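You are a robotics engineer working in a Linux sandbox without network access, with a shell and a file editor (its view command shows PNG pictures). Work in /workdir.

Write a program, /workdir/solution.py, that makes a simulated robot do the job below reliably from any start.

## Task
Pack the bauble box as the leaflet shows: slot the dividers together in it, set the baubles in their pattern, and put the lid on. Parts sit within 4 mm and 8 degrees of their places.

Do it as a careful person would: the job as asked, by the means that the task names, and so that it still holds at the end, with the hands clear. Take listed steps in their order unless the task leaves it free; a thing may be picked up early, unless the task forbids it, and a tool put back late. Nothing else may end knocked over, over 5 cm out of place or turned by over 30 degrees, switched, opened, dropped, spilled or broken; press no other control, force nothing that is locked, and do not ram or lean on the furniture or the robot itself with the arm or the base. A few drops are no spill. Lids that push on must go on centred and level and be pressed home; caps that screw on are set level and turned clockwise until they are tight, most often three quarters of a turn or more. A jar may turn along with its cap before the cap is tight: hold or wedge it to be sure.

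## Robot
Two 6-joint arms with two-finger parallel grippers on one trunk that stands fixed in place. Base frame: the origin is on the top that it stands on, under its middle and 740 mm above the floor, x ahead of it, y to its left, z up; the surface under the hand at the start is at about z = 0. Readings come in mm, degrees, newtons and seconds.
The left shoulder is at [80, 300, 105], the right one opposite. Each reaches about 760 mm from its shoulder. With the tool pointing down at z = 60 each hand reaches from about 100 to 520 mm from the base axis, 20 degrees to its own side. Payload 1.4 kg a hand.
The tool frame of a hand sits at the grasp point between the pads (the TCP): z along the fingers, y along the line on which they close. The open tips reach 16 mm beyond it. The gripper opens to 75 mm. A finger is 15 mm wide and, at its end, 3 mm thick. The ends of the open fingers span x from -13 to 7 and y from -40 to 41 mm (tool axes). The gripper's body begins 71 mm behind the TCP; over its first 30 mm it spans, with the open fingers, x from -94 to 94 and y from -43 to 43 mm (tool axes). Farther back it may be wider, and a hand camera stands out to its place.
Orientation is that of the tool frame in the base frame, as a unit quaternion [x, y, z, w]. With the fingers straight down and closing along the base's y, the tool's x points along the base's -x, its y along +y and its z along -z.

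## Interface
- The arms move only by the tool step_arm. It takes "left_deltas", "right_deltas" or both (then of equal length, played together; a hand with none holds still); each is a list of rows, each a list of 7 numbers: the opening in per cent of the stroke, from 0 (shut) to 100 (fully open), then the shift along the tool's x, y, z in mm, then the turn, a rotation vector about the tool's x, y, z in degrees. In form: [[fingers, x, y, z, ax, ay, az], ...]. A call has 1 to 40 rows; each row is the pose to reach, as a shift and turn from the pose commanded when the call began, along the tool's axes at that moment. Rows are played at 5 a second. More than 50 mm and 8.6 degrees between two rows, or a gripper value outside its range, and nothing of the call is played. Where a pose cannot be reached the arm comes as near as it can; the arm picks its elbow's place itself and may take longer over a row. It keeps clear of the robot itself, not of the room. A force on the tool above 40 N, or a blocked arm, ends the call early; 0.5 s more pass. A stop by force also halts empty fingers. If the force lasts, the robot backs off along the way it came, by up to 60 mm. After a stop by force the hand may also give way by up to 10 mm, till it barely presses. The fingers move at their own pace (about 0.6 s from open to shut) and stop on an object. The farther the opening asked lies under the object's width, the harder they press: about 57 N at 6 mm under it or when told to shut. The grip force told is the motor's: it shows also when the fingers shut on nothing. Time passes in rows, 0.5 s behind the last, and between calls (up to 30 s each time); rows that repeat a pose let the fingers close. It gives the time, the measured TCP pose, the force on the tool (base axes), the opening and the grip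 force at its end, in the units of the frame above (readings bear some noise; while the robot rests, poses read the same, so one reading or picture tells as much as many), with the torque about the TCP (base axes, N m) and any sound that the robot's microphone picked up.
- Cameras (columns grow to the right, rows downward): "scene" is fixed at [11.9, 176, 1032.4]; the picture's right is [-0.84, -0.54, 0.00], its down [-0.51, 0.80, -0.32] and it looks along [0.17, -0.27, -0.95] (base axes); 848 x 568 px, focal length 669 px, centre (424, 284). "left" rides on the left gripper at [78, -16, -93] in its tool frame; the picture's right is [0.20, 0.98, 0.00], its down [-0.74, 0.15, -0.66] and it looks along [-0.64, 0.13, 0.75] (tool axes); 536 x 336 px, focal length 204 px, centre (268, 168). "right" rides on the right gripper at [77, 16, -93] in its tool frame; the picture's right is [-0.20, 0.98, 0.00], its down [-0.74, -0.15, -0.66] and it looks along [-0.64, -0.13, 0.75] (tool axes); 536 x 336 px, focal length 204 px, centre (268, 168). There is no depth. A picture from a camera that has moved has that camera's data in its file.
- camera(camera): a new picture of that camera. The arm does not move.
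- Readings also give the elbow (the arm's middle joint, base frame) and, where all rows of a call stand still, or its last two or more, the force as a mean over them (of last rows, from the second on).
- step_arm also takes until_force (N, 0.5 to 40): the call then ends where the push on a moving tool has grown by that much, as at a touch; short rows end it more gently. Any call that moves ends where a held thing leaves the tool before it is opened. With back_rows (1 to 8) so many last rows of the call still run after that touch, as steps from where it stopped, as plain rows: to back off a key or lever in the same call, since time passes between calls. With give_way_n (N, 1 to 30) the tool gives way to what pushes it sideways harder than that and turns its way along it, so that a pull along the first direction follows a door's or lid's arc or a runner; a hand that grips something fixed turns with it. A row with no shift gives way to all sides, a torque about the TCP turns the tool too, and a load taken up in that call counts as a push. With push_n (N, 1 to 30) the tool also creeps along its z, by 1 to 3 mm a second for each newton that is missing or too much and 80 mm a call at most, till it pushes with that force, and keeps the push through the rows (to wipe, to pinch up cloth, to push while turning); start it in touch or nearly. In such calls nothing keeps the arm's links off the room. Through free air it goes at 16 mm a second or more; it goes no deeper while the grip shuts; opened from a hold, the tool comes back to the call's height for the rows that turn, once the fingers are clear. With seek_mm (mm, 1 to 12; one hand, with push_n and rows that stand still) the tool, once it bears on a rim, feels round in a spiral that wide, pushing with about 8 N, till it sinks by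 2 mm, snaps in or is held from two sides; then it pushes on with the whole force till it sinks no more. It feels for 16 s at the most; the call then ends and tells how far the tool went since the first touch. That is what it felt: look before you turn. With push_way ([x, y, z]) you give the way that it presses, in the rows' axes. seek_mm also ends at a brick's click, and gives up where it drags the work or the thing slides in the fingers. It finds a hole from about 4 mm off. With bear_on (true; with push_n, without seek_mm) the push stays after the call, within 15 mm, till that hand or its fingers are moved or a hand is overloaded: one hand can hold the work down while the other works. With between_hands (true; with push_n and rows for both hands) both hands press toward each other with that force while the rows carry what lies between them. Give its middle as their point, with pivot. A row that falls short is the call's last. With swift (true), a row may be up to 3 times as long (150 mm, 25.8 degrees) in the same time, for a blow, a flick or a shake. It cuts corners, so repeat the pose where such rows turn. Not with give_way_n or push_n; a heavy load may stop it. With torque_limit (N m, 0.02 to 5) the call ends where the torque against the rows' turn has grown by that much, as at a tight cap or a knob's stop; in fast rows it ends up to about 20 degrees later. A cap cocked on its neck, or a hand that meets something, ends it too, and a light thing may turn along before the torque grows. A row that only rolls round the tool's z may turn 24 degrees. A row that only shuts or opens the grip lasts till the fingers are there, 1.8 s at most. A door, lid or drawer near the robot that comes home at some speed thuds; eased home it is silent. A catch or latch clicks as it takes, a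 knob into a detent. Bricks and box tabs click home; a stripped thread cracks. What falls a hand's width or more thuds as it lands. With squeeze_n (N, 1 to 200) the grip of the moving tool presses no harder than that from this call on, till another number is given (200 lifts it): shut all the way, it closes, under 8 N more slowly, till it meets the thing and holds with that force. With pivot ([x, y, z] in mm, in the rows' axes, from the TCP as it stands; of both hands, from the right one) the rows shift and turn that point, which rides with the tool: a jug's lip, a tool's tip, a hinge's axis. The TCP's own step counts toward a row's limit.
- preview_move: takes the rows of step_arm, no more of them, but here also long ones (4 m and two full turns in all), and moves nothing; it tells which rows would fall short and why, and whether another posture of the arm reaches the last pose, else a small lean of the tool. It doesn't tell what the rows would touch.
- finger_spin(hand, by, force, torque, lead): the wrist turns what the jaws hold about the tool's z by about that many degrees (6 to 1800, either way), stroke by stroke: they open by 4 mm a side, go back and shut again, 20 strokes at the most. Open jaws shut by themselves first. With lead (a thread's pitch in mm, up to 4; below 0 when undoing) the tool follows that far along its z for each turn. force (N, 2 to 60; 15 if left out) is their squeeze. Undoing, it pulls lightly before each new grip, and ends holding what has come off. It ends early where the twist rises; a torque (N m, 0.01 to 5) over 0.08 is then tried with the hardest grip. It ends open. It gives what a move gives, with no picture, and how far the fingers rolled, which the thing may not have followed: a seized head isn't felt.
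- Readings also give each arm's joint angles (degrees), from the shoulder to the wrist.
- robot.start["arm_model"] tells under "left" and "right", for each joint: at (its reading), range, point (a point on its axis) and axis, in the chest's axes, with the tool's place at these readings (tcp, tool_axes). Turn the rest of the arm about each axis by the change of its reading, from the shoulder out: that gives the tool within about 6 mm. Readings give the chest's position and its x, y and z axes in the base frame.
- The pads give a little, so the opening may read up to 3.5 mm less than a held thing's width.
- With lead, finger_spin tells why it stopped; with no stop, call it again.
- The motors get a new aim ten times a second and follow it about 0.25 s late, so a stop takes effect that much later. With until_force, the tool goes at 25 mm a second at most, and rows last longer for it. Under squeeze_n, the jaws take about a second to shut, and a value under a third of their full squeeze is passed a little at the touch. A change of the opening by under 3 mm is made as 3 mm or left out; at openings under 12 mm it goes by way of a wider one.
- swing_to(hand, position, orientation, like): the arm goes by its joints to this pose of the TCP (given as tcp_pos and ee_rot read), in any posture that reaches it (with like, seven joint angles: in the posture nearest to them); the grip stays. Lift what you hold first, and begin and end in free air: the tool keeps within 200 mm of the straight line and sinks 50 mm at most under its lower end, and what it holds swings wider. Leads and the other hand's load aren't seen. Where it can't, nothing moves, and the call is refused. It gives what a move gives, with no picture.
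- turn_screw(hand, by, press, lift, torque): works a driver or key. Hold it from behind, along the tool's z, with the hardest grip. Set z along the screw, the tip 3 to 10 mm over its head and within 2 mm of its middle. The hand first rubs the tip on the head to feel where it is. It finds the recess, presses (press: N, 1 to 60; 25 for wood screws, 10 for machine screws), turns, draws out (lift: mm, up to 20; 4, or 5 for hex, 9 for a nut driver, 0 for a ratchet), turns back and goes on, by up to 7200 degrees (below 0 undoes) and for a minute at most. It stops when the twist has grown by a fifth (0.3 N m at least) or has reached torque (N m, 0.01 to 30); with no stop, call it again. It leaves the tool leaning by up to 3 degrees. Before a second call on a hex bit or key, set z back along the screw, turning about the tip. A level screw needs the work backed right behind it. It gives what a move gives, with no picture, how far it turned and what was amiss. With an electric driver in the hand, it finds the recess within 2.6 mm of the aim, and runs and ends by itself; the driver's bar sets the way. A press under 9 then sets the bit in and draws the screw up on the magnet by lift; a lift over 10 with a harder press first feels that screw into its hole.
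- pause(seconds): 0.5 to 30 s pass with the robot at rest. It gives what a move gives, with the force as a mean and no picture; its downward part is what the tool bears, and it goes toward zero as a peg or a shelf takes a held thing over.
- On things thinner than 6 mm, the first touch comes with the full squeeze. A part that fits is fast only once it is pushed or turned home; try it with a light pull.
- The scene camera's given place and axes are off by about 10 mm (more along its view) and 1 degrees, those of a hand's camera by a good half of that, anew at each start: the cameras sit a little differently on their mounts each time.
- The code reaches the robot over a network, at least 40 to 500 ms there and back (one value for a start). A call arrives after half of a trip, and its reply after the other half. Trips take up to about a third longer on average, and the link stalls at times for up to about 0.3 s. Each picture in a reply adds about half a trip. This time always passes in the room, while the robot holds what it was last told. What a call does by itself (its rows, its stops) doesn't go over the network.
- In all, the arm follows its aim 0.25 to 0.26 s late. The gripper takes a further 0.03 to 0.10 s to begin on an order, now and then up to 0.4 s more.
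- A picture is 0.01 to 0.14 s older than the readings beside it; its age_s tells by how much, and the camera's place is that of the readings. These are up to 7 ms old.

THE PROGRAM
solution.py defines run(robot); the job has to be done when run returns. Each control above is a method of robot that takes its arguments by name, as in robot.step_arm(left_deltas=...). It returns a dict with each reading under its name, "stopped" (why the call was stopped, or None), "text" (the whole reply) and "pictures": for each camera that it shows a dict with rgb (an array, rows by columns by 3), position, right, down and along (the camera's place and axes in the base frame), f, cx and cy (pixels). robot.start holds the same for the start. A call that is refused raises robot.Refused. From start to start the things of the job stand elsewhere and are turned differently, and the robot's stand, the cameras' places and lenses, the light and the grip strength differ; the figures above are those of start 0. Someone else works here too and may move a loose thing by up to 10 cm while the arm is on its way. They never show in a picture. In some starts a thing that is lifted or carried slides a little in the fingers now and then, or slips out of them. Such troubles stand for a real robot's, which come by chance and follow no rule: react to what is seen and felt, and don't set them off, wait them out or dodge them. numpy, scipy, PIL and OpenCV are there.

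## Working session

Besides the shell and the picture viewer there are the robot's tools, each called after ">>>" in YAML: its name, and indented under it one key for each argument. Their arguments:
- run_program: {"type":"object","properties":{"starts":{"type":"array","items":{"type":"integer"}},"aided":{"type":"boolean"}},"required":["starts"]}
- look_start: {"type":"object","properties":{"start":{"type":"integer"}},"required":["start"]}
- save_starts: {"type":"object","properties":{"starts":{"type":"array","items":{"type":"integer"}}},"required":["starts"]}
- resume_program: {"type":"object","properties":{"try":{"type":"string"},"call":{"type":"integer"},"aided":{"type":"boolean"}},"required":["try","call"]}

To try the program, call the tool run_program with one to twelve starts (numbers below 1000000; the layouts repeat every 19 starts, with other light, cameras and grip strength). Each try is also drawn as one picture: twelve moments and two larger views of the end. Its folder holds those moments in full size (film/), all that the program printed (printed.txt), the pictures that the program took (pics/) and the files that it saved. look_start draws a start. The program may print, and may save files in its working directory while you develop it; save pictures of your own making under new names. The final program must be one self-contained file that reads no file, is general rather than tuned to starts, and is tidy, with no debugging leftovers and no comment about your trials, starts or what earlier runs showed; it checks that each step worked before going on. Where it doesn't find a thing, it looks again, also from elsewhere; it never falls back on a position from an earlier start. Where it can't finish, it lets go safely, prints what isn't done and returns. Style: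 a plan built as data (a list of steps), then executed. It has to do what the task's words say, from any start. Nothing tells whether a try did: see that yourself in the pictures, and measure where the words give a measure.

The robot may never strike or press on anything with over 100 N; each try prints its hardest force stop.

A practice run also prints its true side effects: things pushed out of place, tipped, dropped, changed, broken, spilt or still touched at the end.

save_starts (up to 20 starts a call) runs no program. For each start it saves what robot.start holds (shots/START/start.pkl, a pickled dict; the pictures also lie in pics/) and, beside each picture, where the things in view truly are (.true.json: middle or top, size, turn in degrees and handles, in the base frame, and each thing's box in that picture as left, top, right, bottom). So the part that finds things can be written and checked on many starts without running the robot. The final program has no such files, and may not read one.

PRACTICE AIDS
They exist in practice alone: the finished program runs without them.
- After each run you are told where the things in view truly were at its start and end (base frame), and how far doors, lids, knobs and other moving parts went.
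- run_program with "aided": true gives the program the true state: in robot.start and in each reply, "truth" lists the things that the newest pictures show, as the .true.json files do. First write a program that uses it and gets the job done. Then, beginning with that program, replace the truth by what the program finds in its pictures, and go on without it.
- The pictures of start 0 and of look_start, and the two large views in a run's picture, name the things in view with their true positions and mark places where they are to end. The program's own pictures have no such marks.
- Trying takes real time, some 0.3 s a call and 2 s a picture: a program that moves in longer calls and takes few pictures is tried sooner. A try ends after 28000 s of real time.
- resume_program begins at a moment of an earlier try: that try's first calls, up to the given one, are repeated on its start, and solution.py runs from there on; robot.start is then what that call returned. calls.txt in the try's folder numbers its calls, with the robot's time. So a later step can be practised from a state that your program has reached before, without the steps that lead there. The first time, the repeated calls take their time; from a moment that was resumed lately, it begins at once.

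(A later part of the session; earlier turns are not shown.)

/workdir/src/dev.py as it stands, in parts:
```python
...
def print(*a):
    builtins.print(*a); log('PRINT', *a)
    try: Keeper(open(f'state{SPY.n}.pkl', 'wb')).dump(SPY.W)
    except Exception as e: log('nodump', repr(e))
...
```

```bash
cd /workdir/runs/049_start210 && awk '{printf "%s:%s:%s ", $1, $2, substr($4,1,4)} END{print ""}' calls.txt | fold -w 200 | sed -n 1,60p; ls pics/*.png | xargs -n1 basename | tr '\n' ' '; ls film; cat pics/006_left.json
```

```text
1:0.9:swin 2:1.8:swin 3:4.0:step 4:6.5:step 5:6.6:came 6:10.4:step 7:10.5:came 8:12.9:step 9:13.0:came 10:18.4:step 11:20.8:step 12:21.0:came 13:24.2:step 14:28.0:step 15:28.2:came 16:30.8:step 17:31.
0:came 18:36.4:step 19:37.8:step 20:38.0:came 21:40.1:step 22:40.3:came 23:54.9:step 24:55.0:came 25:61.3:step 26:63.5:step 27:63.7:came 28:68.6:step 29:68.8:came 30:70.9:step 31:71.8:step 32:72.6:ste
p 33:73.5:step 34:75.0:step 35:75.8:step 36:76.0:came 37:78.3:step 38:80.8:step 39:80.9:came 40:82.1:step 41:83.0:step 42:84.0:step 43:85.5:step 44:87.1:step 45:89.0:step 46:90.5:step 47:92.1:step 48:
93.2:step 49:93.3:came 50:94.8:step 51:96.5:paus 52:98.3:step 53:99.6:step 54:101.0:step 55:102.2:step 56:103.1:step 57:105.1:step 58:106.8:step 59:107.8:step 60:109.3:step 61:112.2:step 62:112.3:came
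 63:114.7:step 64:114.9:came 65:119.9:step 66:120.1:came 67:122.2:step 68:123.9:step 69:124.7:step 70:125.6:step 71:127.0:step 72:127.1:came 73:129.5:step 74:132.3:step 75:132.5:came 76:133.7:step 77:
134.5:step 78:135.4:step 79:136.3:step 80:137.1:step 81:138.6:step 82:140.2:step 83:142.1:step 84:143.5:step 85:145.2:step 86:146.2:step 87:146.4:came 88:147.9:step 89:149.5:paus 90:151.4:step 91:152.
6:step 92:153.5:step 93:154.8:step 94:156.9:step 95:158.6:step 96:159.6:step 97:161.1:step 98:163.8:step 99:163.9:came 100:166.9:step 101:167.1:came 102:172.6:step 103:172.7:came 104:174.9:step 105:17
5.7:step 106:177.2:step 107:178.5:step 108:178.7:came 109:181.1:step 110:184.1:step 111:184.3:came 112:185.4:step 113:187.1:step 114:188.8:step 115:190.6:step 116:192.1:step 117:193.7:step 118:194.8:s
tep 119:194.9:came 120:196.4:step 121:198.1:paus 122:199.9:step 123:201.0:step 124:202.3:step 125:203.6:step 126:204.4:step 127:206.5:step 128:207.3:step 129:208.2:step 130:209.9:step 131:211.0:step 1
32:212.4:step 133:216.0:step 134:216.1:came 135:218.6:step 136:218.7:came 137:223.9:step 138:224.1:came 139:226.2:step 140:227.2:step 141:228.8:step 142:229.7:step 143:230.5:step 144:231.9:step 145:23
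2.1:came 146:234.4:step 147:237.5:step 148:237.6:came 149:238.8:step 150:239.7:step 151:240.5:step 152:241.4:step 153:242.3:step 154:243.7:step 155:245.7:step 156:248.3:step 157:251.0:step 158:254.7:s
tep 159:255.9:step 160:256.8:step 161:257.6:step 162:258.5:step 163:259.3:step 164:260.8:step 165:262.4:step 166:265.1:step 167:267.7:step 168:271.4:step 169:272.7:step 170:273.6:step 171:274.4:step 1
72:275.3:step 173:276.1:step 174:277.6:step 175:279.0:step 176:281.7:step 177:284.4:step 178:288.0:step 179:289.7:step 180:291.3:step 181:291.6:came 182:293.8:step 183:294.0:came 184:295.2:step 185:29
6.0:step 186:297.7:step 187:299.1:step 188:301.8:step 189:304.5:step 190:307.9:step 191:309.2:step 192:310.0:step 193:310.9:step 194:311.8:step 195:313.2:step 196:314.9:step 197:316.9:step 198:320.4:s
tep 199:323.8:step 200:327.7:step 201:329.1:step 202:330.0:step 203:330.9:step 204:331.7:step 205:332.6:step 206:334.2:step 207:335.7:step 208:337.6:step 209:340.8:step 210:344.1:step 211:348.1:step 2
12:350.0:step 213:351.8:step 214:351.9:came 215:353.1:step 216:354.0:step 217:354.8:step 218:356.3:step 219:357.9:step 220:359.8:step 221:362.9:step 222:366.1:step 223:370.2:step 224:371.7:step 225:37
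3.3:step 226:375.0:step 227:376.8:step 228:380.1:step 229:383.4:step 230:387.4:step 231:388.9:step 232:389.8:step 233:390.6:step 234:392.3:step 235:393.9:step 236:396.0:step 237:399.2:step 238:402.5:s
tep 239:406.5:step 240:408.4:step 241:409.7:step 242:409.8:came 243:411.2:step 244:412.1:step 245:412.9:step 246:413.8:step 247:414.6:step 248:416.1:step 249:417.8:step 250:419.6:step 251:422.9:step 2
52:426.1:step 253:430.2:step 254:431.7:step 255:432.5:step 256:433.4:step 257:434.2:step 258:435.1:step 259:436.7:step 260:438.4:step 261:440.2:step 262:443.5:step 263:446.8:step 264:450.8:step 265:45
2.3:step 266:453.1:step 267:454.6:step 268:456.2:step 269:458.3:step 270:461.6:step 271:464.8:step 272:468.9:step 273:470.8:step 274:473.8:step 275:474.0:came 276:475.9:step 277:476.8:step 278:477.8:s
tep 279:478.6:step 280:480.3:step 281:483.1:step 282:486.0:step 283:488.8:step 284:489.9:step 285:490.7:step 286:491.6:step 287:492.4:step 288:493.3:step 289:495.0:step 290:497.8:step 291:500.7:step 2
92:503.5:step 293:504.8:step 294:505.9:step 295:506.7:step 296:507.5:step 297:508.4:step 298:510.1:step 299:512.9:step 300:515.8:step 301:518.6:step 302:519.7:step 303:521.3:step 304:524.2:step 305:52
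7.0:step 306:529.9:step 307:531.0:step 308:531.9:step 309:532.7:step 310:533.6:step 311:534.4:step 312:536.3:step 313:539.2:step 314:542.0:step 315:544.9:step 316:546.0:step 317:546.8:step 318:547.7:s
tep 319:548.5:step 320:549.6:step 321:551.1:step 322:554.0:step 323:556.8:step 324:559.7:step 325:561.1:step 326:562.7:paus 327:564.1:step 328:565.2:step 329:570.1:step 330:573.4:step 331:573.5:came 3
32:576.8:step 333:577.0:came 334:582.2:step 335:582.3:came 336:586.1:step 337:586.3:came 338:592.4:step 339:596.1:step 340:596.2:came 341:601.1:step 342:603.2:step 343:603.3:came 344:606.8:step 345:60
8.4:step 346:608.6:came 347:612.1:step 348:612.3:came 349:616.9:step 350:617.0:came 351:620.1:step 352:620.3:came 353:625.9:step 354:628.5:step 355:628.7:came 356:632.5:step 357:635.8:step 358:636.0:c
ame 359:640.5:step 360:645.1:step 361:645.2:came 362:650.4:step 363:650.6:came 364:655.8:step 365:655.9:came 366:660.6:step 367:660.7:came 368:668.0:step 369:669.2:step 370:669.4:came 371:673.6:step 3
72:673.8:came 373:678.7:step 374:683.1:step 375:683.3:came 376:687.2:step 377:687.3:came 378:691.7:step 379:691.9:came 380:698.2:step 381:700.0:step 382:705.1:step 383:705.3:came 384:712.2:step 385:71
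2.4:came 386:718.9:step 387:719.2:came 388:722.9:step 389:723.1:came 390:726.1:step 391:726.2:came 392:729.1:step 393:729.3:came 394:731.8:step 395:732.0:came 396:736.9:step 397:738.6:step 398:738.7:c
ame 399:744.8:step 400:744.9:came 401:751.0:step 402:754.7:step 403:754.9:came 404:759.9:step 405:762.6:step 406:762.8:came 407:766.7:step 408:768.8:step 409:769.0:came 410:773.5:step 411:773.6:came 4
12:777.1:step 413:777.2:came 414:780.8:step 415:780.9:came 416:783.7:step 417:783.8:came 418:787.4:step 419:787.5:came 420:790.5:step 421:790.7:came 422:793.7:step 423:793.9:came 424:796.5:step 425:79
6.7:came 426:799.8:step 427:799.9:came 428:805.2:step 429:808.1:step 430:808.3:came 431:812.1:step 432:812.2:came 433:816.3:step 434:816.5:came 435:819.7:step 436:819.9:came 437:823.0:step 438:823.1:c
ame 439:826.6:step 440:826.7:came 441:832.9:step 442:833.0:came 443:837.0:step 444:839.5:step 445:839.7:came 446:846.4:step 447:846.6:came 448:851.7:step 449:856.8:step 450:858.0:step 451:858.2:came 4
52:864.6:step 453:865.9:step 454:871.0:step 455:873.4:step 456:873.5:came 457:878.8:step 458:878.9:came 459:883.4:step 460:883.6:came 461:888.6:step 462:888.7:came 463:890.9:step 464:892.6:step 465:89
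3.4:step 466:894.3:step 467:895.6:step 468:895.8:came 469:898.3:step 470:901.3:step 471:901.5:came 472:902.7:step 473:904.3:step 474:905.8:step 475:908.4:step 476:911.3:step 477:913.4:step 478:916.4:s
tep 479:919.5:step 480:923.3:step 481:925.0:step 482:925.8:step 483:926.7:step 484:927.5:step 485:928.4:step 486:930.1:step 487:932.7:step 488:934.4:step 489:937.0:step 490:939.1:step 491:942.2:step 4
92:945.2:step 493:949.1:step 494:950.7:step 495:951.7:step 496:952.5:step 497:953.4:step 498:954.3:step 499:955.7:step 500:957.2:step 501:959.2:step 502:962.3:step 503:965.3:step 504:969.0:step 505:97
0.9:step 506:972.3:step 507:972.5:came 508:974.1:step 509:974.2:came 510:975.5:step 511:976.4:step 512:977.3:step 513:978.1:step 514:979.0:step 515:980.7:step 516:982.1:step 517:984.8:step 518:986.7:s
tep 519:989.7:step 520:992.8:step 521:996.6:step 522:998.3:step 523:999.2:step 524:1000.1:step 525:1001.0:step 526:1001.9:step 527:1003.3:step 528:1005.0:step 529:1006.9:step 530:1009.9:step 531:1013.
0:step 532:1016.9:step 533:1018.5:step 534:1019.4:step 535:1020.3:step 536:1021.2:step 537:1022.8:step 538:1024.5:step 539:1026.3:step 540:1029.2:step 541:1032.3:step 542:1036.0:step 543:1037.8:step 5
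44:1039.1:step 545:1039.2:came 546:1043.1:step 547:1043.2:came 548:1045.9:step 549:1046.1:came 550:1051.1:step 551:1051.3:came 552:1054.4:step 553:1054.5:came 554:1058.9:step 555:1059.0:came 556:1061.
5:step 557:1061.7:came 558:1063.0:step 559:1065.1:step 560:1065.2:came 561:1069.0:step 562:1069.2:came 563:1071.8:step 564:1071.9:came 565:1077.0:step 566:1077.2:came 567:1080.2:step 568:1080.3:came 5
69:1084.7:step 570:1084.8:came 571:1087.4:step 572:1087.6:came 573:1088.9:step 574:1092.5:step 575:1092.7:came 576:1094.6:step 577:1095.5:step 578:1096.3:step 579:1097.2:step 580:1098.1:step 581:1099.
5:step 582:1100.9:step 583:1102.5:step 584:1103.6:step 585:1105.3:step 586:1106.9:paus 587:1109.0:step 588:1113.9:step 
000_left.png 000_right.png 000_scene.png 006_left.png 008_left.png 011_left.png 015_left.png 019_right.png 022_right.png 026_right.png 028_right.png 031_right.png 035_left.png 038_left.png 046_left.png 050_left.png 062_left.png 078_left.png 080_left.png 083_left.png 090_left.png 093_left.png 107_left.png 121_left.png 124_left.png 126_left.png 132_left.png 135_left.png 144_left.png 161_left.png 164_left.png 166_left.png 174_left.png 177_left.png 214_left.png 216_left.png 250_left.png 281_left.png 316_left.png 376_right.png 378_right.png 380_right.png 382_right.png 386_left.png 389_right.png 392_left.png 394_left.png 396_left.png 398_left.png 402_right.png 405_left.png 408_left.png 410_left.png 412_left.png 415_left.png 418_left.png 420_left.png 423_right.png 425_right.png 427_right.png 432_right.png 434_right.png 436_right.png 438_right.png 440_right.png 442_right.png 444_right.png 448_left.png 450_left.png 453_right.png 456_left.png 459_right.png 461_right.png 464_right.png 466_right.png 468_right.png 470_right.png 472_right.png 474_right.png 476_right.png 478_right.png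 481_left.png 483_left.png 485_left.png 488_left.png 490_left.png 492_left.png 494_left.png 497_left.png 499_left.png 503_right.png 509_left.png 511_left.png 513_left.png 515_left.png 521_left.png 524_left.png 562_left.png 564_left.png 601_left.png 603_left.png 605_left.png 607_left.png 609_left.png 611_left.png 613_left.png 616_left.png 619_left.png 621_left.png 623_left.png 625_left.png 627_left.png 629_left.png 632_left.png 00_0s.png
01_36s.png
02_87s.png
03_127s.png
04_176s.png
05_244s.png
06_383s.png
07_531s.png
08_698s.png
09_820s.png
10_962s.png
11_1114s.png
{"position": [108.3, 255.3, 308.1], "right": [0.5343, 0.8376, -0.1134], "down": [0.3363, -0.0876, 0.9377], "along": [0.7755, -0.5392, -0.3285], "f": 204.5, "cx": 268.0, "cy": 168.0, "age_s": 0.087}
```

```bash
cd /workdir && cat src/arm.py && sed -n 1,85p src/world.py
```

```text
# Moving an arm.


class Failure(Exception):
    """A step didn't work out; it may be tried again."""


class Arm:
    """One arm, moved in true joint angles: the calibration and the joints' friction are allowed for."""

    JOINT_PACE = np.array([7.0, 7.0, 8.0, 8.0, 8.0, 8.0])
    STIFFNESS = np.array([80.0, 80.0, 80.0, 40.0, 20.0, 20.0])
    IN_THE_OPEN = np.array([20.0, -12.0, 98.0, 72.0, 90.0])
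    GUARDED = np.array([[41, 13, -145, 31], [-40, 0, -119, 56], [-9, -32, -85, 22], [-19, 22, -98, 36]], float)
    BOWS = sorted(itertools.product((-10, 0, 6, 12, 20, 30, 42), (-40, -26, -14, 0, 5, 14, 26)), key=np.linalg.norm)

    def __init__(self, robot, side):
        self.robot, self.side, self.motors = robot, side, Chain(side)
        self.friction, self.sag = np.array([0.25, 0.65, 0.6, 0.3, 0.4, 0.3]), np.zeros(6)
        self.slack, self.read, self.held, self.fellow, self.adrift = 0.0, None, None, None, False
        self.take(robot.start)
        self.aim, self.grip = self.motors.tool(self.read), min(self.opening, 75.0)
        self.given_mount, self.balance = inverse(self.aim) @ picture_pose(robot.start["pictures"][side]), Balance()
        self.correct(np.zeros(len(Errors.SPREAD)))

    def errors_for(self, values):
        return Errors(values, self.motors, self.given_mount)

    def correct(self, values):
        self.errors = self.errors_for(values)
        self.chain, self.mount = Chain(self.side, self.errors.stand), self.errors.mount

    def take(self, reply):
        """Keeps the readings of a reply."""
        read = np.delete(reply[f"{self.side}_joint angles"], 2).astype(float)
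        finer = self.motors.solve(frame(self.motors.tool(read)[:3, :3], reply[f"{self.side}_tcp_pos"]))
        read = finer if np.abs(finer - read).max() < 0.3 else read
        if self.read is not None:
            self.slack = self.slack_after(self.slack, read[0] - self.read[0])
        self.read, self.opening, self.stopped = read, float(reply[f"{self.side}_opening"]), reply.get("stopped")
        if f"{self.side} hand out of reach" in reply.get("text", ""):
            self.stopped = self.stopped or "out of reach"

    @staticmethod
    def slack_after(slack, turn):
        return float(np.clip(slack - turn / Errors.PLAY, -1.0, 1.0))

    def read_for(self, q, slack=0.0):
        """The readings at true joint angles."""
        return q - self.errors.offsets(q - self.errors.offsets(q), slack)

    @property
    def joints(self):
        return self.read + self.errors.offsets(self.read, self.slack)

    @property
    def pose(self):
        return self.chain.tool(self.joints)

    def margin(self, q):
        """How far true joint angles keep from the ends of their ranges."""
        read = self.read_for(q)
        return np.minimum(read - Chain.LOW, Chain.HIGH - read).min(axis=-1)

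    def above(self, pose, height):
        """A tool pose raised by a height, and leant out a little if the arm is at the end of its range there.

        Near the arm's foot, fingers that point back are drawn out and straightened on the way.
        """
        near = np.linalg.norm((pose[..., :3, 3] - self.chain.base)[..., :2], axis=-1) < 150.0
        out = height * near * np.maximum(pose[..., 2, 0], 0.0) / np.maximum(-pose[..., 2, 2], 0.5)
        shift = np.multiply.outer(height, UP) - out[..., None] * unit(pose[..., :3, 2] * [1, 1, 0])
        pose = frame(pose[..., :3, :3] @ ry(-0.3 * out), pose[..., :3, 3] + shift)
        read, pivot = self.read_for(self.chain.solve(pose)), 30.0 * UP
        lean = np.clip(np.maximum(read[..., 3] - 85.0, (36.0 - read[..., 2]) / 4), 0.0, 0.09 * height)
        plane = rz(self.chain.sign * read[..., 0])
        turn = plane @ ry(-lean) @ np.swapaxes(plane, -1, -2) @ pose[..., :3, :3]
        return frame(turn, apply(pose, pivot) - turn @ pivot)

    def balls(self, opening, loaded=True):
        hand = hand_balls(opening, self.motors.sign)
        return np.vstack([hand, self.held.balls()]) if self.held and loaded else hand

    def clearance(self, q, solids, opening=None, loaded=True):
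        """Least gap of hand, load and forearm to the solids and the arm's upper part, and of the wrist to its axis."""
        tool = self.chain.tool(q)
        built = self.motors.solve(tool)
        _, elbow, hinge, _ = self.motors.links(built)
        balls = self.balls(self.opening if opening is None else opening, loaded)
        hand = (solids.gaps(apply(tool, balls[:, :3])) - balls[:, 3]).min(axis=-1)
        forearm = solids.gaps(np.stack([hinge, (hinge + elbow) / 2, elbow], axis=-2)) - [70.0, 45.0, 45.0]
        own = self.motors.from_upper_arm(built, balls, 0.0) - 30.0
        guarded = self.motors.from_upper_arm(self.read_for(q), self.GUARDED * [1, self.motors.sign, 1, 1], 75.0)
        wrist = np.linalg.norm((apply(tool, Chain.WRIST_IN_TOOL) - self.chain.base)[..., :2], axis=-1) - 35.0
        return np.min([hand, forearm.min(axis=-1), own, guarded, wrist], axis=0)

    def solids(self, q, berth=45.0):
        """The arm's links and its hand, with a berth around them."""
        shoulder, elbow, hinge, tool = self.chain.links(q)
        joints = [shoulder, elbow, hinge, apply(tool, [-44, 0, -110])]
        return ([rod(a, b, 48.0 + berth) for a, b in zip(joints, joints[1:])]
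                + [(tool @ frame(None, [3, 0, -60]), (90, 60, 65), 10.0 + berth)])

    def swing(self, q):
        """Goes to joint angles by the robot's own means, which also fixes the commanded pose."""
        read = self.read_for(q)
        aim = self.motors.tool(read)
        self.take(self.robot.swing_to(hand=self.side, position=aim[:3, 3].tolist(), like=np.insert(read, 2, 0).tolist(),
                                      orientation=Rotation.from_matrix(aim[:3, :3]).as_quat().tolist()))
        self.aim, self.adrift = self.motors.tool(self.read) if self.stopped else aim, bool(self.stopped)

    def send(self, aims, **options):
        """Plays motor angles, a row each; false if the robot stopped."""
        poses, last = [], self.motors.solve(self.aim)
        for aim in aims:
            for count in itertools.count(1):
                part = self.motors.tool(np.linspace(last, aim, count + 1))
                if (strides(part) < [8.5, 49.0]).all():
                    break
            poses, last = poses + list(part[1:]), aim
        while poses:
            steps = np.array([offset_from(self.aim, pose) for pose in poses[:40]])
            count = int(np.argmax(np.r_[np.linalg.norm(steps[:, :3], axis=1) > 165.0, True]))
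            rows = np.c_[np.full(count, self.grip / 0.75), steps[:count, 3:], steps[:count, :3]]
            self.take(self.robot.step_arm(**{f"{self.side}_deltas": rows.tolist()}, **options))
            if self.stopped:
                self.aim, self.adrift = self.motors.tool(self.read), True
                if self.held and "left the tool" in self.stopped:
                    raise Failure(f"{self.held.thing.name} has slipped out")
                return False
            self.aim, poses = poses[count - 1], poses[count:]
        return True

    def follow(self, path, free=True, **options):
        """Follows true joint angles, a row each. In free air it learns how far the joints trail."""
        aims, last, slack, way = [], self.joints, self.slack, np.zeros(6)
        start = last
        for q in path:
            way, slack = np.clip(way + (q - last) / 0.12, -1, 1), self.slack_after(slack, q[0] - last[0])
            aims.append(self.read_for(q, slack) + self.sag + self.friction * way)
            last = q
        done = self.send(aims, **options)
        if done and free:
            short = np.clip(last - self.joints, -0.5, 0.5) * (np.abs(last - start) > 1.0) * (np.abs(way) == 1.0)
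            self.friction = np.clip(self.friction + 0.12 * short * way, 0.1, 1.6)
            self.sag = np.clip(self.sag + 0.12 * short, -1.0, 1.0)
        return done

    def line(self, *poses, pace=12.0, free=True, **options):
        """Moves the tool in straight lines through the poses, at about so many mm a row."""
        path, last = [], self.pose
        for number, pose in enumerate(poses, 1):
            turn, shift = rotvec(last[:3, :3].T @ pose[:3, :3]), pose[:3, 3] - last[:3, 3]
            count = int(np.ceil(max(np.linalg.norm(shift), 2.5 * np.linalg.norm(turn), 0.1) / pace))
            for share in shares(count, number == len(poses)):
                path.append(self.chain.solve(frame(last[:3, :3] @ rot(turn * share), last[:3, 3] + shift * share)))
            last = pose
        if self.margin(np.array(path)).min() < -1.0:
            raise Failure("a straight move is out of reach")
        return self.follow(path, free, **options)

    def settle(self, pose, across=0.9, height=1.3, tries=3):
        """Corrects the tool's place until it is near enough to the pose."""
        for _ in range(tries):
            miss = pose[:3, 3] - self.pose[:3, 3]
            if np.hypot(miss[0], miss[1]) < across and abs(miss[2]) < height:
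                return True
            self.follow([self.chain.solve(pose)], False)
        return False

    def bowed(self, start, goal, solids, room=18.0):
        """A way between joint angles, bowed up, back or out as far as the solids ask for, and the room it spares."""
        share = np.linspace(0, 1, 25)[:, None]
        near = np.minimum(self.clearance(np.array([start, goal]), solids), room)
        wanted = np.minimum(np.minimum(near[0] + 150 * share, near[1] + 150 * (1 - share)), room)[:, 0] - 2.0
        bow = np.sin(np.pi / 2 * np.clip(np.minimum(share, 1 - share) / 0.3, 0, 1))
        best = None
        for lift, back in self.BOWS:
            path = start + (goal - start) * (share ** 2 * (3 - 2 * share) if lift or back else share)
            path = path + bow * [0, -lift, back, 0, 0, 0]
            path[1:-1] += np.clip(self.read_for(path[1:-1]), Chain.LOW + 1, Chain.HIGH - 1) - self.read_for(path[1:-1])
            spare = (self.clearance(path, solids) - wanted).min()
            if best is None or spare > best[0]:
                best = spare, path
            if spare >= 0:
                break
        return best

    def route(self, goal, solids):
        """A way through the joints to the goal: direct, or else by way of a posture in the open."""
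        spare, path = self.bowed(self.joints, goal, solids)
        if spare < -4.0:
            middle = np.r_[self.IN_THE_OPEN, (self.joints[5] + goal[5]) / 2]
            spares, legs = zip(self.bowed(self.joints, middle, solids), self.bowed(middle, goal, solids))
            if min(spares) > spare:
                spare, path = min(spares), np.vstack(legs)
        if spare < -12.0:
            raise Failure("no clear way for the arm")
        return path

    def go(self, goal, solids, **options):
        """Moves through free air to a tool pose or to joint angles."""
        path = self.route(self.chain.solve(goal) if goal.ndim == 2 else goal, solids)
        cost = np.c_[strides(self.chain.tool(path)) / [7.8, 42.0], np.abs(np.diff(path, axis=0)) / self.JOINT_PACE]
        run = np.r_[0.0, np.cumsum(cost.max(axis=1) + 1e-6)]
        stops = run[-1] * shares(int(np.ceil(run[-1])), True)
        if not self.follow(np.column_stack([np.interp(stops, run, joint) for joint in path.T]), **options):
            raise Failure(f"the {self.side} arm stopped: {self.stopped}")
        if self.adrift or np.abs(path[-1] - self.joints).max() > 5.0:
            self.swing(path[-1])

    def set_grip(self, opening, **options):
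        """Opens or shuts the fingers while the arm keeps its place, and waits till they rest."""
        self.grip, here = opening, self.read + self.sag
        for _ in range(4):
            before = self.opening
            self.send([here], **options)
            if min(abs(self.opening - before), abs(self.opening - opening) - 1.0) < 0.8:
                break

    def yielding(self, force):
        """How far the motors' aims must lie beyond the joints for the tool to push with a force."""
        places = self.chain.tool(self.joints + np.vstack([np.zeros(6), 0.01 * np.eye(6)]))[:, :3, 3]
        return np.degrees(np.degrees((places[1:] - places[0]) / 10.0) @ force / self.STIFFNESS)

    def press(self, force, rows=2):
        """Pushes down with about so many newtons, and eases off again."""
        here, beyond = self.read + self.sag, self.yielding(-force * UP)
        done = self.send([here + share * beyond for share in [0.25, 0.5, 0.75] + [1.0] * rows])
        lowest = self.pose
        self.send([self.read + self.sag + share * beyond for share in (0.5 * done, 0.0)])
        return lowest

    def look(self):
        view = View(self.robot.camera(camera=self.side)["pictures"][self.side], self.balance, self.opening)
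        view.pose, view.tool, view.arm, view.state = self.pose @ self.mount, self.pose, self, (self.read, self.slack)
        view.other_joints = self.fellow.joints
        return view


def strides(poses):
    """The turn and the shift from each pose to the next."""
    return np.linalg.norm(np.reshape([offset_from(a, b) for a, b in zip(poses, poses[1:])], (-1, 2, 3)), axis=2)


def shares(count, ease):
    """Parts of a way for so many rows; eased, one more row slows down at the end."""
    if not ease:
        return np.arange(1, count + 1) / count
    return np.r_[np.arange(1, count) / count, 1.0 - 0.25 / count, 1.0]


# What is known of the table.

PARKED = np.array([-40.0, -15.0, 100.0, 70.0, 90.0, 0.0])
ROBOT_FEET = [rod([0, 0, 0], [-20, 0, 700], 45)] + [rod([60, y, 0], [60, y, 70], 45) for y in (-300, 300)]
ROBOT_FEET += [rod([60, y - 80, 0], [60, y + 80, 0], 50) for y in (-300, 300)]
BOARD_HALF, BOARD_TO_GROOVES = (140.0, 105.0), 96.0
DIMPLES = grid((14, -48, -110), (-64, 0, 64), (IN_DIMPLE,)).T


def bump(place, width):
    """A weight for each cell of the map that falls off around a place."""
    return np.exp(-0.5 * np.sum(((MAP - np.asarray(place)[:2]) / width) ** 2, axis=2))


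def levelled(pose, z=0.0):
    return flat_pose(pose[0, 3], pose[1, 3], z, yaw_of(pose))


class World:
    """The arms, and what is known of the things on the table."""

    def __init__(self, robot, parts):
        self.robot, self.calibration, self.parts = robot, Calibration(), parts
        self.arms = {side: Arm(robot, side) for side in ("left", "right")}
        self.box, self.lanes, self.boards, self.leaflet_foot, self.left_edge = None, 0.0, {}, 450.0, 580.0
        self.loose, self.packed, self.done, self.dimples, self.unread = [], {}, set(), [], []
        self.disturbed = self.ready_to_shut = False
        self.unseen, self.wood, self.lookouts = bump((300, 50), (170, 380)), np.zeros(MAP.shape[:2]), []
        for arm in self.arms.values():
            arm.fellow = self.arms["left" if arm.side == "right" else "right"]
            self.calibration.enrol(arm)
            self.calibration.see_tips(arm, View(robot.start["pictures"][arm.side], arm.balance, arm.opening))

    def fixtures(self):
        """The table, the leaflet's slope, the walls behind and beside the table, and the robot's own feet."""
        return [block(frame(None, [300, 0, -100]), (900, 900), 100),
                block(frame(ry(18), [self.leaflet_foot + 10, 100, 0]), (10, 900), 290),
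                block(frame(None, [self.leaflet_foot + 290, 0, 0]), (100, 900), 900),
                block(frame(None, [300, self.left_edge + 85, 0]), (900, 100), 900),
                *ROBOT_FEET]

    def overhead(self, arm, parked=False):
        """What an arm keeps clear of on its way above the table, with the other one where it is, or parked."""
        items = self.fixtures() + [block(frame(), (900, 900), ALL_BELOW)]
        items += [solid for thing in self.strays() for solid in thing.solids(thing.pose)]
        return Solids(items + arm.fellow.solids(PARKED if parked else arm.fellow.joints))

    def around(self, without=None, extra=()):
        """What a hand keeps clear of down among the things."""
        items = self.fixtures() + [block(board, BOARD_HALF, BOARD_TOP) for board in self.boards.values()] + list(extra)
        items += [(self.box @ frame(None, (low + high) / 2), (high - low) / 2, 0.0)
                  for low, high in np.array(wall_blocks())]
        items += [solid for thing in self.loose if thing is not without for solid in thing.solids(thing.pose)]
        items += [solid for step, thing in self.packed.items() if thing is not without
                  for solid in thing.solids(self.box @ step.place)]
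        return Solids(items)

    def beside(self, arm, without=None):
        """The same, with the other arm parked."""
        return self.around(without, arm.fellow.solids(PARKED))

    def hider(self, view):
        """A test for the points that the box's walls or its dividers hide in a picture."""
        blocks, back = wall_blocks(), inverse(self.box)
        for step in self.packed:
            if step.kind is Divider:
                corners = apply(step.place, Divider.CORNERS)
                blocks.append([corners.min(axis=0), corners.max(axis=0)])
        return lambda points: shadowed(apply(back, points), apply(back, view.pose[:3, 3]), blocks)

    def in_box(self, place):
        return np.abs(apply(inverse(self.box), place)[:2]).max() < BOX_INNER and place[2] < 45.0

    def strays(self):
        """The loose parts that lie in the box or on it."""
        return [thing for thing in self.loose if np.abs(apply(inverse(self.box), thing.place)[:2]).max() < BOX_HALF + 4]

    def cell(self, place):
        """Where a bauble belongs in the cell of the box that is nearest to a place."""
        steps = np.round(apply(inverse(self.box), place)[:2] / CELLS)
        return apply(self.box, np.r_[CELLS * steps, IN_BOX])

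    def lies_at(self, thing, step):
```

```bash
cd /workdir/tmp && cat > t120.py <<'EOF'
import sys, glob, os, cv2, numpy as np
run = sys.argv[1]; want = eval(sys.argv[2]); cols = int(sys.argv[3]) if len(sys.argv) > 3 else 3
d = f'/workdir/runs/{run}'
cams = [l.split() for l in open(d + '/calls.txt') if 'camera' in l]
pics = sorted(p for p in glob.glob(d + '/pics/*.png') if not os.path.basename(p).startswith('000'))
tiles = []
for c, p in zip(cams, pics):
    if int(c[0]) in want:
        im = cv2.imread(p); cv2.putText(im, f'#{c[0]} {c[1]}s {os.path.basename(p)}', (5, 15), 0, 0.5, (0, 0, 255), 1); tiles.append(im)
while len(tiles) % cols: tiles.append(0 * tiles[0])
cv2.imwrite('s.png', np.vstack([np.hstack(tiles[i:i + cols]) for i in range(0, len(tiles), cols)]))
print(len(cams), len(pics))
EOF
python3 t120.py 049_start210 "[134,138,145,148,181,183,214,242,275,331,333,335]"
```

```text
111 111
```

View /workdir/tmp/s.png

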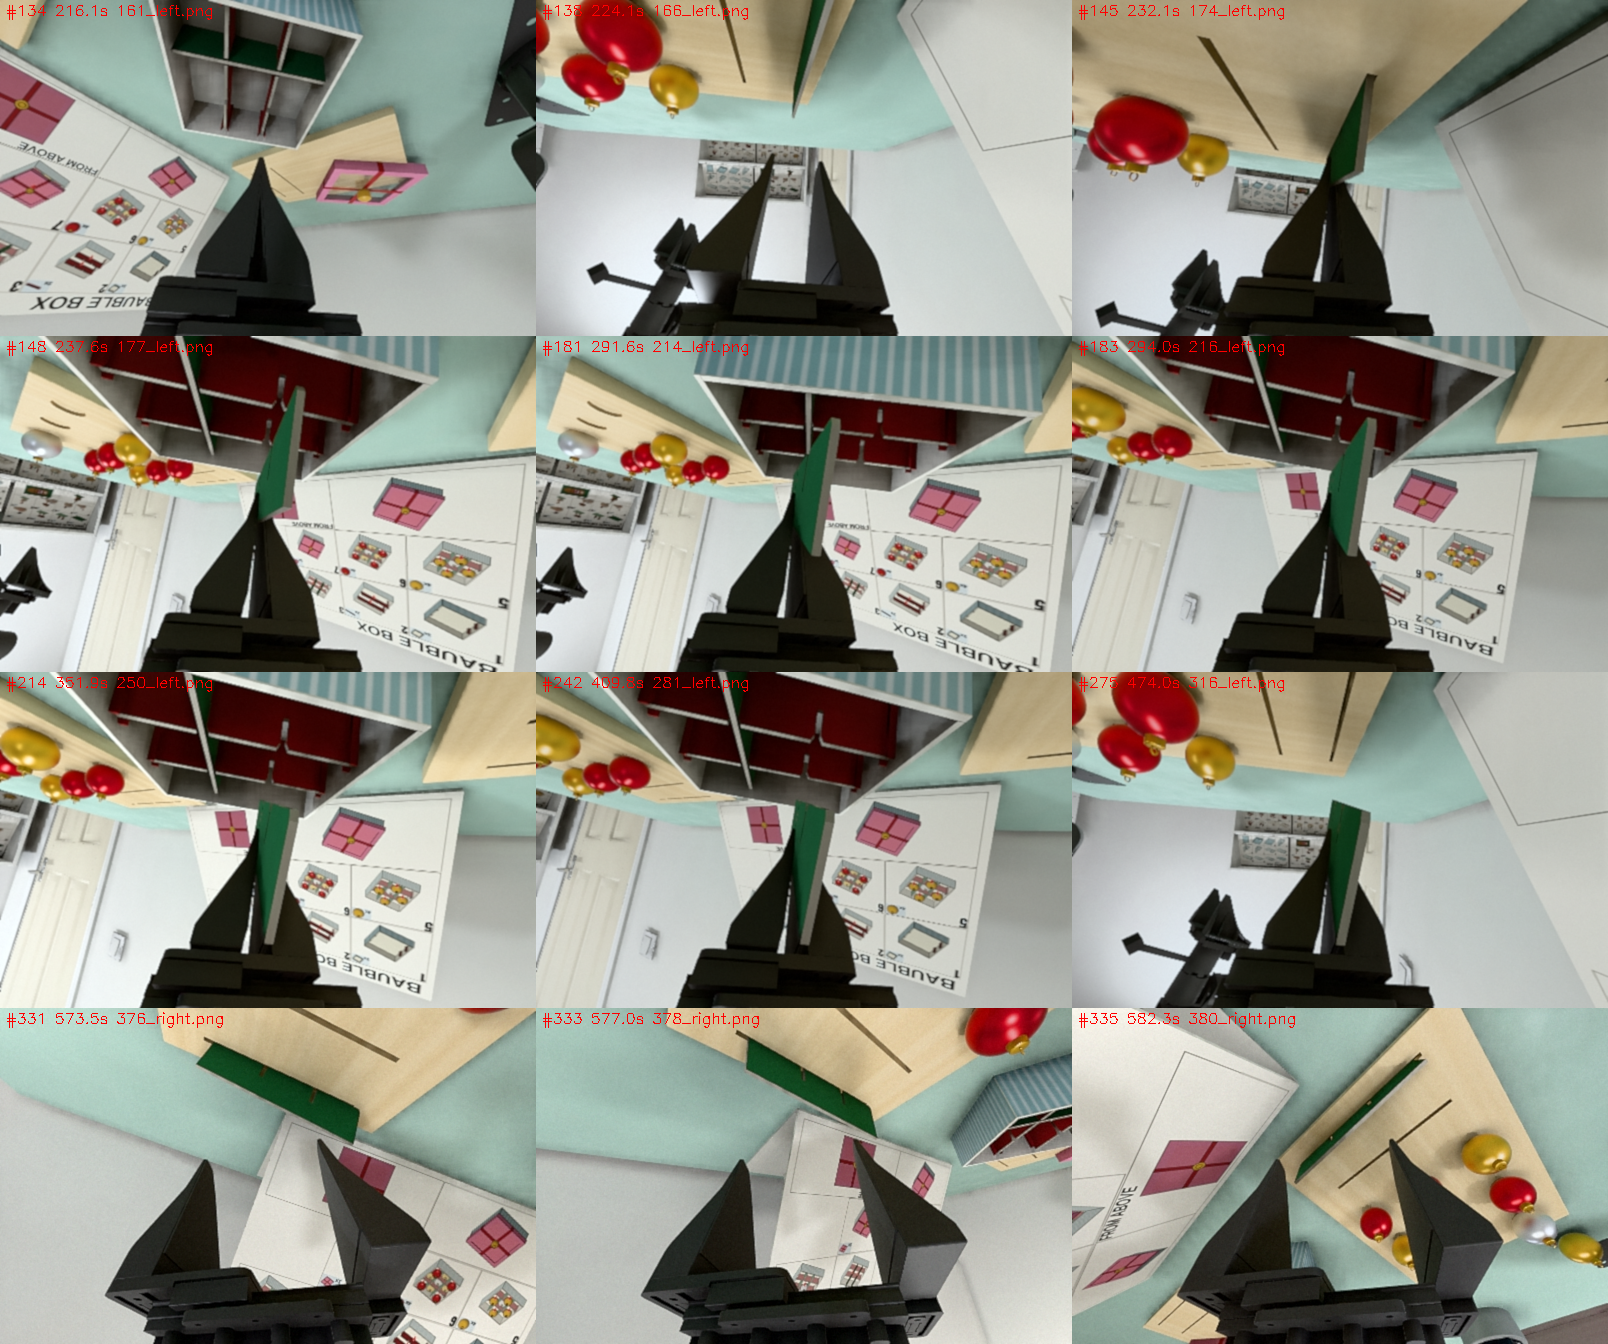

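```bash
cd /workdir && grep -l SLID runs/*/dev.txt | tr '\n' ' '; echo; for f in $(ls runs/*/dev.txt); do awk -v f=$f '/held open [0-4]\./ { if (match($0, /tilt [0-9]+\/[0-9.]+/)) { s=substr($0,RSTART+5,RLENGTH-5); split(s,a,"/"); if (a[2]+0 >= 3 || $0 ~ /SLID/) print f, $0 } }' $f; done | cut -c1-190 | head -70
```

```text
runs/048_start120/dev.txt 
runs/021_start7/dev.txt  153.6 #92 p23     held open 1.6 [ 3.5 -0.  41.2] | est-true [-0.8 -0.1  0.3] tilt 4/4 dyaw -0.3 fit [ 0.  -1.4  0.2  2.3 -0.3  1.4] sup 0.64 [22  0 15  7  9  0]
runs/022_start19/dev.txt  102.1 #40 p15     held open 1.5 [-8.8  0.  40.1] | est-true [0.5 1.1 0.5] tilt 6/6 dyaw -0.6 fit [-0.2  1.   0.2 -1.1 -0.3  1.4] sup 0.94 [ 0 12  0  0 28 27]
runs/022_start20/dev.txt  249.6 #127 p35     held open 1.6 [25.9 -0.  24.1] | est-true [1.5 0.  0.2] tilt 6/6 dyaw -0.2 fit [ 0.1  0.6 -0.1 -1.3 -0.3  1.9] sup 0.75 [60  5  0  8  8  4]
runs/022_start20/dev.txt  271.8 #141 p37     held open 1.6 [25.9 -0.  24.1] | est-true [ 1.3 -0.2 -0.5] tilt 5/5 dyaw 0.2 fit [ 0.2  1.  -0.1 -1.2 -0.3  2. ] sup 0.80 [60  4  0 10  8  4]
runs/022_start35/dev.txt  160.4 #88 p25     held open 1.7 [-8.1 -0.  40.1] | est-true [ 1.9 -0.6 -0.5] tilt 6/6 dyaw 0.3 fit [-0.4 -0.3  0.1 -0.6 -0.4  1.2] sup 0.77 [ 5  0 20 20  3  0]
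runs/027_start38/dev.txt   79.4 #37 p13     held open 1.6 [-9.1  0.  40.1] | est-true [1.  0.4 0.9] tilt 6/6 dyaw -0.7 fit [-0.4  1.6 -0.1 -1.5 -0.4  1.2]
runs/027_start45/dev.txt  165.1 #97 p26     held open 1.5 [17.1 -0.  35.3] | est-true [-4.9  2.5 -0.1] tilt 7/6 dyaw 0.4 fit [ 0.1  0.2  0.1  0.4 -0.1 -0.9]
runs/029_start53/dev.txt  124.1 #55 p20     held open 1.5 [-8.7  0.  40.4] | est-true [1.  1.  3.6] tilt 0/3 dyaw -0.2 fit [-0.7 -1.  -0.1  0.9 -0.3 -0. ]
runs/029_start53/dev.txt  246.9 #143 p38     held open 1.5 [15.9 -0.  34.2] | est-true [0.5 1.6 1.4] tilt 5/5 dyaw 0.0 fit [ 0.  -0.9  0.2 -0.3 -0.2  0.9]
runs/029_start54/dev.txt  219.1 #108 p30     held open 1.7 [-7.8 -0.  38.8] | est-true [ 0.5 -0.8  0.7] tilt 4/4 dyaw -0.3 fit [-0.3 -0.3  0.3  0.1 -0.3  1.2]
runs/029_start64/dev.txt  176.2 #96 p25     held open 1.4 [ 3.2 -0.  38.9] | est-true [ 0.3  2.7 -0.3] tilt 5/4 dyaw -0.3 fit [ 0.1  0.3  0.2 -2.  -0.   0.1]
runs/029_start73/dev.txt  159.1 #87 p25     held open 1.6 [-7.1 -0.  38.4] | est-true [ 1.9 -1.6  0.6] tilt 5/5 dyaw 0.3 fit [-0.7 -0.7  0.3 -0.1 -0.4  0.7]
runs/035_start1022/dev.txt  227.6 #125 p36     held open 1.6 [15.7 -0.  34.3] | est-true [-0.5  1.6  0.8] tilt 5/5 dyaw -0.5 fit [-0.1 -1.1  0.3 -0.  -0.3  0.9]
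runs/035_start1026/dev.txt   79.1 #34 p13     held open 1.5 [-8.8  0.  40.6] | est-true [1.  0.4 0.3] tilt 6/6 dyaw -0.3 fit [-0.8  2.1 -0.1 -1.3 -0.6  1.5]
runs/043_start100/dev.txt   87.5 #39 p14     held open 1.4 [-8.7  0.  39.5] | est-true [-0.2 -1.1  5.1] tilt 0/4 dyaw -0.4 fit [-0.6  0.3 -0.1 -0.2 -0.3  0.3]
runs/043_start100/dev.txt  101.5 #47 p15     held open 1.4 [-8.7  0.  39.5] | est-true [-0.5 -0.9  4. ] tilt 0/4 dyaw -0.6 fit [-0.6  0.2 -0.1 -0.2 -0.3  0.3]
runs/043_start100/dev.txt  122.9 #59 p16     held open 1.4 [-8.7  0.  39.5] | est-true [ 0.6 -0.7  4.8] tilt 0/4 dyaw -0.2 fit [-0.7  0.4 -0.1 -0.4 -0.4  0.3]
runs/043_start100/dev.txt  125.9 #61 p17     held open 1.4 [-8.7  0.  39.5] | est-true [-2.8 -0.8  3.6] tilt 24/28 dyaw -0.8 fit [-0.7  0.  -0.1 -0.1 -0.4  0.4]
runs/043_start100/dev.txt  128.3 #63 p18     held open 1.4 [-8.7  0.  39.5] | est-true [-2.1 -0.4  4.3] tilt 31/34 dyaw -1.8 fit [-0.7  0.9 -0.2 -0.7 -0.4  0.3]
runs/043_start100/dev.txt  130.1 #65 p19     held open 1.4 [-8.7  0.  39.5] | est-true [-1.2 -0.2  4.8] tilt 24/27 dyaw -2.0 fit [-0.7  0.8 -0.1 -0.6 -0.4  0.3]
runs/043_start100/dev.txt  132.1 #67 p20     held open 1.4 [-8.7  0.  39.5] | est-true [-0.4  0.   4.3] tilt 20/21 dyaw -2.0 fit [-0.7  0.3 -0.2 -0.3 -0.3  0.1]
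runs/043_start100/dev.txt  135.0 #69 p21     held open 1.4 [-8.7  0.  39.5] | est-true [ 0.2 -0.4  5.9] tilt 20/20 dyaw -1.5 fit [-0.7  0.7 -0.2 -0.5 -0.4  0.3]
runs/043_start100/dev.txt  140.7 #71 p22     held open 1.4 [-8.7  0.  39.5] | est-true [1.6 4.1 4.4] tilt 31/33 dyaw 1.5 fit [-0.7  0.1 -0.1 -0.  -0.4  0.3]
runs/043_start100/dev.txt  147.2 #74 p23     held open 1.4 [-8.7  0.  39.5] | est-true [-0.4 -1.1  4.6] tilt 0/4 dyaw -0.3 fit [-0.7  0.2 -0.1 -0.2 -0.4  0.2]
runs/043_start100/dev.txt  149.2 #76 p24     held open 1.4 [-8.7  0.  39.5] | est-true [-0.4 -0.9  5.1] tilt 0/4 dyaw -0.1 fit [-0.7  0.1 -0.1 -0.1 -0.4  0.2]
runs/043_start100/dev.txt  151.2 #78 p25     held open 1.4 [-8.7  0.  39.5] | est-true [-0.1 -0.8  4.7] tilt 0/4 dyaw 0.0 fit [-0.7 -0.  -0.1  0.1 -0.4  0.3]
runs/043_start100/dev.txt  153.2 #80 p26     held open 1.4 [-8.7  0.  39.5] | est-true [-1.  -1.2  5. ] tilt 0/4 dyaw -0.2 fit [-0.7  0.1 -0.1  0.  -0.4  0.3]
runs/043_start100/dev.txt  155.2 #82 p27     held open 1.4 [-8.7  0.  39.5] | est-true [0.2 0.4 5. ] tilt 0/4 dyaw -0.1 fit [-0.6 -0.  -0.1  0.1 -0.4  0.3]
runs/043_start100/dev.txt  159.2 #86 p28     held open 1.4 [-8.7  0.  39.5] | est-true [-1.2 -0.9  5. ] tilt 0/3 dyaw 0.1 fit [-0.6  0.1 -0.1  0.1 -0.4  0.3]
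runs/043_start100/dev.txt  161.3 #88 p29     held open 1.4 [-8.7  0.  39.5] | est-true [ 0.  -0.9  5.5] tilt 0/4 dyaw 0.1 fit [-0.7  0.3 -0.1 -0.  -0.4  0.3]
runs/043_start100/dev.txt  164.4 #90 p30     held open 1.4 [-8.7  0.  39.5] | est-true [-2.3  0.4  4.2] tilt 24/28 dyaw -0.3 fit [-0.7  0.8 -0.1 -0.7 -0.4  0.4]
runs/043_start100/dev.txt  166.6 #92 p31     held open 1.4 [-8.7  0.  39.5] | est-true [-2.7  0.9  4.4] tilt 31/34 dyaw -1.4 fit [-0.7  0.7 -0.1 -0.7 -0.4  0.3]
runs/043_start100/dev.txt  168.5 #94 p32     held open 1.4 [-8.7  0.  39.5] | est-true [-1.6 -0.1  5.2] tilt 24/27 dyaw -2.0 fit [-0.7  0.6 -0.1 -0.5 -0.4  0.2]
runs/043_start100/dev.txt  170.4 #96 p33     held open 1.4 [-8.7  0.  39.5] | est-true [-0.9  0.9  5.3] tilt 20/21 dyaw -1.4 fit [-0.7  0.3 -0.1 -0.3 -0.3  0.2]
runs/043_start100/dev.txt  173.0 #98 p34     held open 1.4 [-8.7  0.  39.5] | est-true [0.3 0.2 5.5] tilt 20/20 dyaw -1.7 fit [-0.7  0.5 -0.1 -0.3 -0.4  0.3]
runs/043_start100/dev.txt  178.8 #100 p35     held open 1.4 [-8.7  0.  39.5] | est-true [2.3 3.6 4.2] tilt 31/33 dyaw 1.7 fit [-0.6  0.1 -0.1 -0.2 -0.4  0.3]
runs/043_start100/dev.txt  185.4 #103 p36     held open 1.4 [-8.7  0.  39.5] | est-true [ 0.7 -0.7  3.3] tilt 1/4 dyaw -0.2 fit [-0.7  0.4 -0.1 -0.4 -0.4  0.3]
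runs/043_start110/dev.txt  264.0 #130 p38     held open 1.5 [15.4 -0.  34.1] | est-true [-0.1  1.6  0.6] tilt 4/4 dyaw -0.2 fit [-0.2 -1.2 -0.   0.3 -0.3  1.4]
runs/043_start111/dev.txt  176.3 #93 p25     held open 1.7 [-6.5 -0.  39.8] | est-true [ 0.9 -0.8 -0.6] tilt 5/5 dyaw -0.3 fit [-0.6 -0.6  0.2  0.2 -0.4  1.1]
runs/046_start102/dev.txt  198.4 #104 p25     held open 1.5 [ 2.8 -0.  39.6] | est-true [-0.9  2.3  0.3] tilt 4/3 dyaw -0.2 
runs/046_start112/dev.txt  154.3 #75 p20     held open 1.6 [-7.2 -0.  41.1] | est-true [ 0.6 -0.6  3.4] tilt 0/3 dyaw -0.1 
runs/046_start112/dev.txt  208.9 #111 p26     held open 1.6 [ 3.3 -0.  39.9] | est-true [ 0.3 -3.   0.4] tilt 2/3 dyaw -0.1 
runs/046_start114/dev.txt  107.0 #41 p14     held open 1.5 [-8.6  0.  41. ] | est-true [-0.3  0.2  0.7] tilt 6/6 dyaw 0.6 
runs/046_start53/dev.txt  134.4 #54 p20     held open 1.5 [-8.6  0.  39.9] | est-true [1.7 0.9 5.1] tilt 0/3 dyaw -0.3 
runs/046_start53/dev.txt  152.1 #66 p21     held open 1.5 [-8.6  0.  39.9] | est-true [ 0.7 -0.4  4.9] tilt 1/3 dyaw -0.3 
runs/047_start121/dev.txt  196.5 #110 p25     held open 1.7 [ 3.5 -0.  39.8] | est-true [ 0.5  2.2 -0.6] tilt 7/6 dyaw 0.3 
runs/048_start120/dev.txt  150.4 #73 p20     held open 1.4 [-7.2 -0.  39.9] | est-true [-0.3 -0.8  0.3] tilt 0/1 dyaw 0.6 SLID
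runs/048_start120/dev.txt  160.5 #81 p21     held open 1.4 [-7.2 -0.  39.9] | est-true [ 0.1 -0.9 -0.1] tilt 0/0 dyaw 0.7 SLID
runs/2107_l/dev.txt  153.6 #92 p23     held open 1.6 [ 3.5 -0.  41.2] | est-true [-0.8 -0.1  0.3] tilt 4/4 dyaw -0.3 fit [ 0.  -1.4  0.2  2.3 -0.3  1.4] sup 0.64 [22  0 15  7  9  0]
runs/2219_l/dev.txt  102.1 #40 p15     held open 1.5 [-8.8  0.  40.1] | est-true [0.5 1.1 0.5] tilt 6/6 dyaw -0.6 fit [-0.2  1.   0.2 -1.1 -0.3  1.4] sup 0.94 [ 0 12  0  0 28 27]
runs/2220_l/dev.txt  249.6 #127 p35     held open 1.6 [25.9 -0.  24.1] | est-true [1.5 0.  0.2] tilt 6/6 dyaw -0.2 fit [ 0.1  0.6 -0.1 -1.3 -0.3  1.9] sup 0.75 [60  5  0  8  8  4]
runs/2220_l/dev.txt  271.8 #141 p37     held open 1.6 [25.9 -0.  24.1] | est-true [ 1.3 -0.2 -0.5] tilt 5/5 dyaw 0.2 fit [ 0.2  1.  -0.1 -1.2 -0.3  2. ] sup 0.80 [60  4  0 10  8  4]
runs/2235_l/dev.txt  160.4 #88 p25     held open 1.7 [-8.1 -0.  40.1] | est-true [ 1.9 -0.6 -0.5] tilt 6/6 dyaw 0.3 fit [-0.4 -0.3  0.1 -0.6 -0.4  1.2] sup 0.77 [ 5  0 20 20  3  0]
runs/2738_l/dev.txt   79.4 #37 p13     held open 1.6 [-9.1  0.  40.1] | est-true [1.  0.4 0.9] tilt 6/6 dyaw -0.7 fit [-0.4  1.6 -0.1 -1.5 -0.4  1.2]
runs/2745_l/dev.txt  165.1 #97 p26     held open 1.5 [17.1 -0.  35.3] | est-true [-4.9  2.5 -0.1] tilt 7/6 dyaw 0.4 fit [ 0.1  0.2  0.1  0.4 -0.1 -0.9]
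runs/2953_l/dev.txt  124.1 #55 p20     held open 1.5 [-8.7  0.  40.4] | est-true [1.  1.  3.6] tilt 0/3 dyaw -0.2 fit [-0.7 -1.  -0.1  0.9 -0.3 -0. ]
runs/2953_l/dev.txt  246.9 #143 p38     held open 1.5 [15.9 -0.  34.2] | est-true [0.5 1.6 1.4] tilt 5/5 dyaw 0.0 fit [ 0.  -0.9  0.2 -0.3 -0.2  0.9]
runs/2954_l/dev.txt  219.1 #108 p30     held open 1.7 [-7.8 -0.  38.8] | est-true [ 0.5 -0.8  0.7] tilt 4/4 dyaw -0.3 fit [-0.3 -0.3  0.3  0.1 -0.3  1.2]
runs/2964_l/dev.txt  176.2 #96 p25     held open 1.4 [ 3.2 -0.  38.9] | est-true [ 0.3  2.7 -0.3] tilt 5/4 dyaw -0.3 fit [ 0.1  0.3  0.2 -2.  -0.   0.1]
runs/2973_l/dev.txt  159.1 #87 p25     held open 1.6 [-7.1 -0.  38.4] | est-true [ 1.9 -1.6  0.6] tilt 5/5 dyaw 0.3 fit [-0.7 -0.7  0.3 -0.1 -0.4  0.7]
runs/3522_l/dev.txt  227.6 #125 p36     held open 1.6 [15.7 -0.  34.3] | est-true [-0.5  1.6  0.8] tilt 5/5 dyaw -0.5 fit [-0.1 -1.1  0.3 -0.  -0.3  0.9]
runs/3526_l/dev.txt   79.1 #34 p13     held open 1.5 [-8.8  0.  40.6] | est-true [1.  0.4 0.3] tilt 6/6 dyaw -0.3 fit [-0.8  2.1 -0.1 -1.3 -0.6  1.5]
runs/4300_l/dev.txt   87.5 #39 p14     held open 1.4 [-8.7  0.  39.5] | est-true [-0.2 -1.1  5.1] tilt 0/4 dyaw -0.4 fit [-0.6  0.3 -0.1 -0.2 -0.3  0.3]
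runs/4300_l/dev.txt  101.5 #47 p15     held open 1.4 [-8.7  0.  39.5] | est-true [-0.5 -0.9  4. ] tilt 0/4 dyaw -0.6 fit [-0.6  0.2 -0.1 -0.2 -0.3  0.3]
runs/4300_l/dev.txt  122.9 #59 p16     held open 1.4 [-8.7  0.  39.5] | est-true [ 0.6 -0.7  4.8] tilt 0/4 dyaw -0.2 fit [-0.7  0.4 -0.1 -0.4 -0.4  0.3]
runs/4300_l/dev.txt  125.9 #61 p17     held open 1.4 [-8.7  0.  39.5] | est-true [-2.8 -0.8  3.6] tilt 24/28 dyaw -0.8 fit [-0.7  0.  -0.1 -0.1 -0.4  0.4]
runs/4300_l/dev.txt  128.3 #63 p18     held open 1.4 [-8.7  0.  39.5] | est-true [-2.1 -0.4  4.3] tilt 31/34 dyaw -1.8 fit [-0.7  0.9 -0.2 -0.7 -0.4  0.3]
runs/4300_l/dev.txt  130.1 #65 p19     held open 1.4 [-8.7  0.  39.5] | est-true [-1.2 -0.2  4.8] tilt 24/27 dyaw -2.0 fit [-0.7  0.8 -0.1 -0.6 -0.4  0.3]
runs/4300_l/dev.txt  132.1 #67 p20     held open 1.4 [-8.7  0.  39.5] | est-true [-0.4  0.   4.3] tilt 20/21 dyaw -2.0 fit [-0.7  0.3 -0.2 -0.3 -0.3  0.1]
runs/4300_l/dev.txt  135.0 #69 p21     held open 1.4 [-8.7  0.  39.5] | est-true [ 0.2 -0.4  5.9] tilt 20/20 dyaw -1.5 fit [-0.7  0.7 -0.2 -0.5 -0.4  0.3]
```

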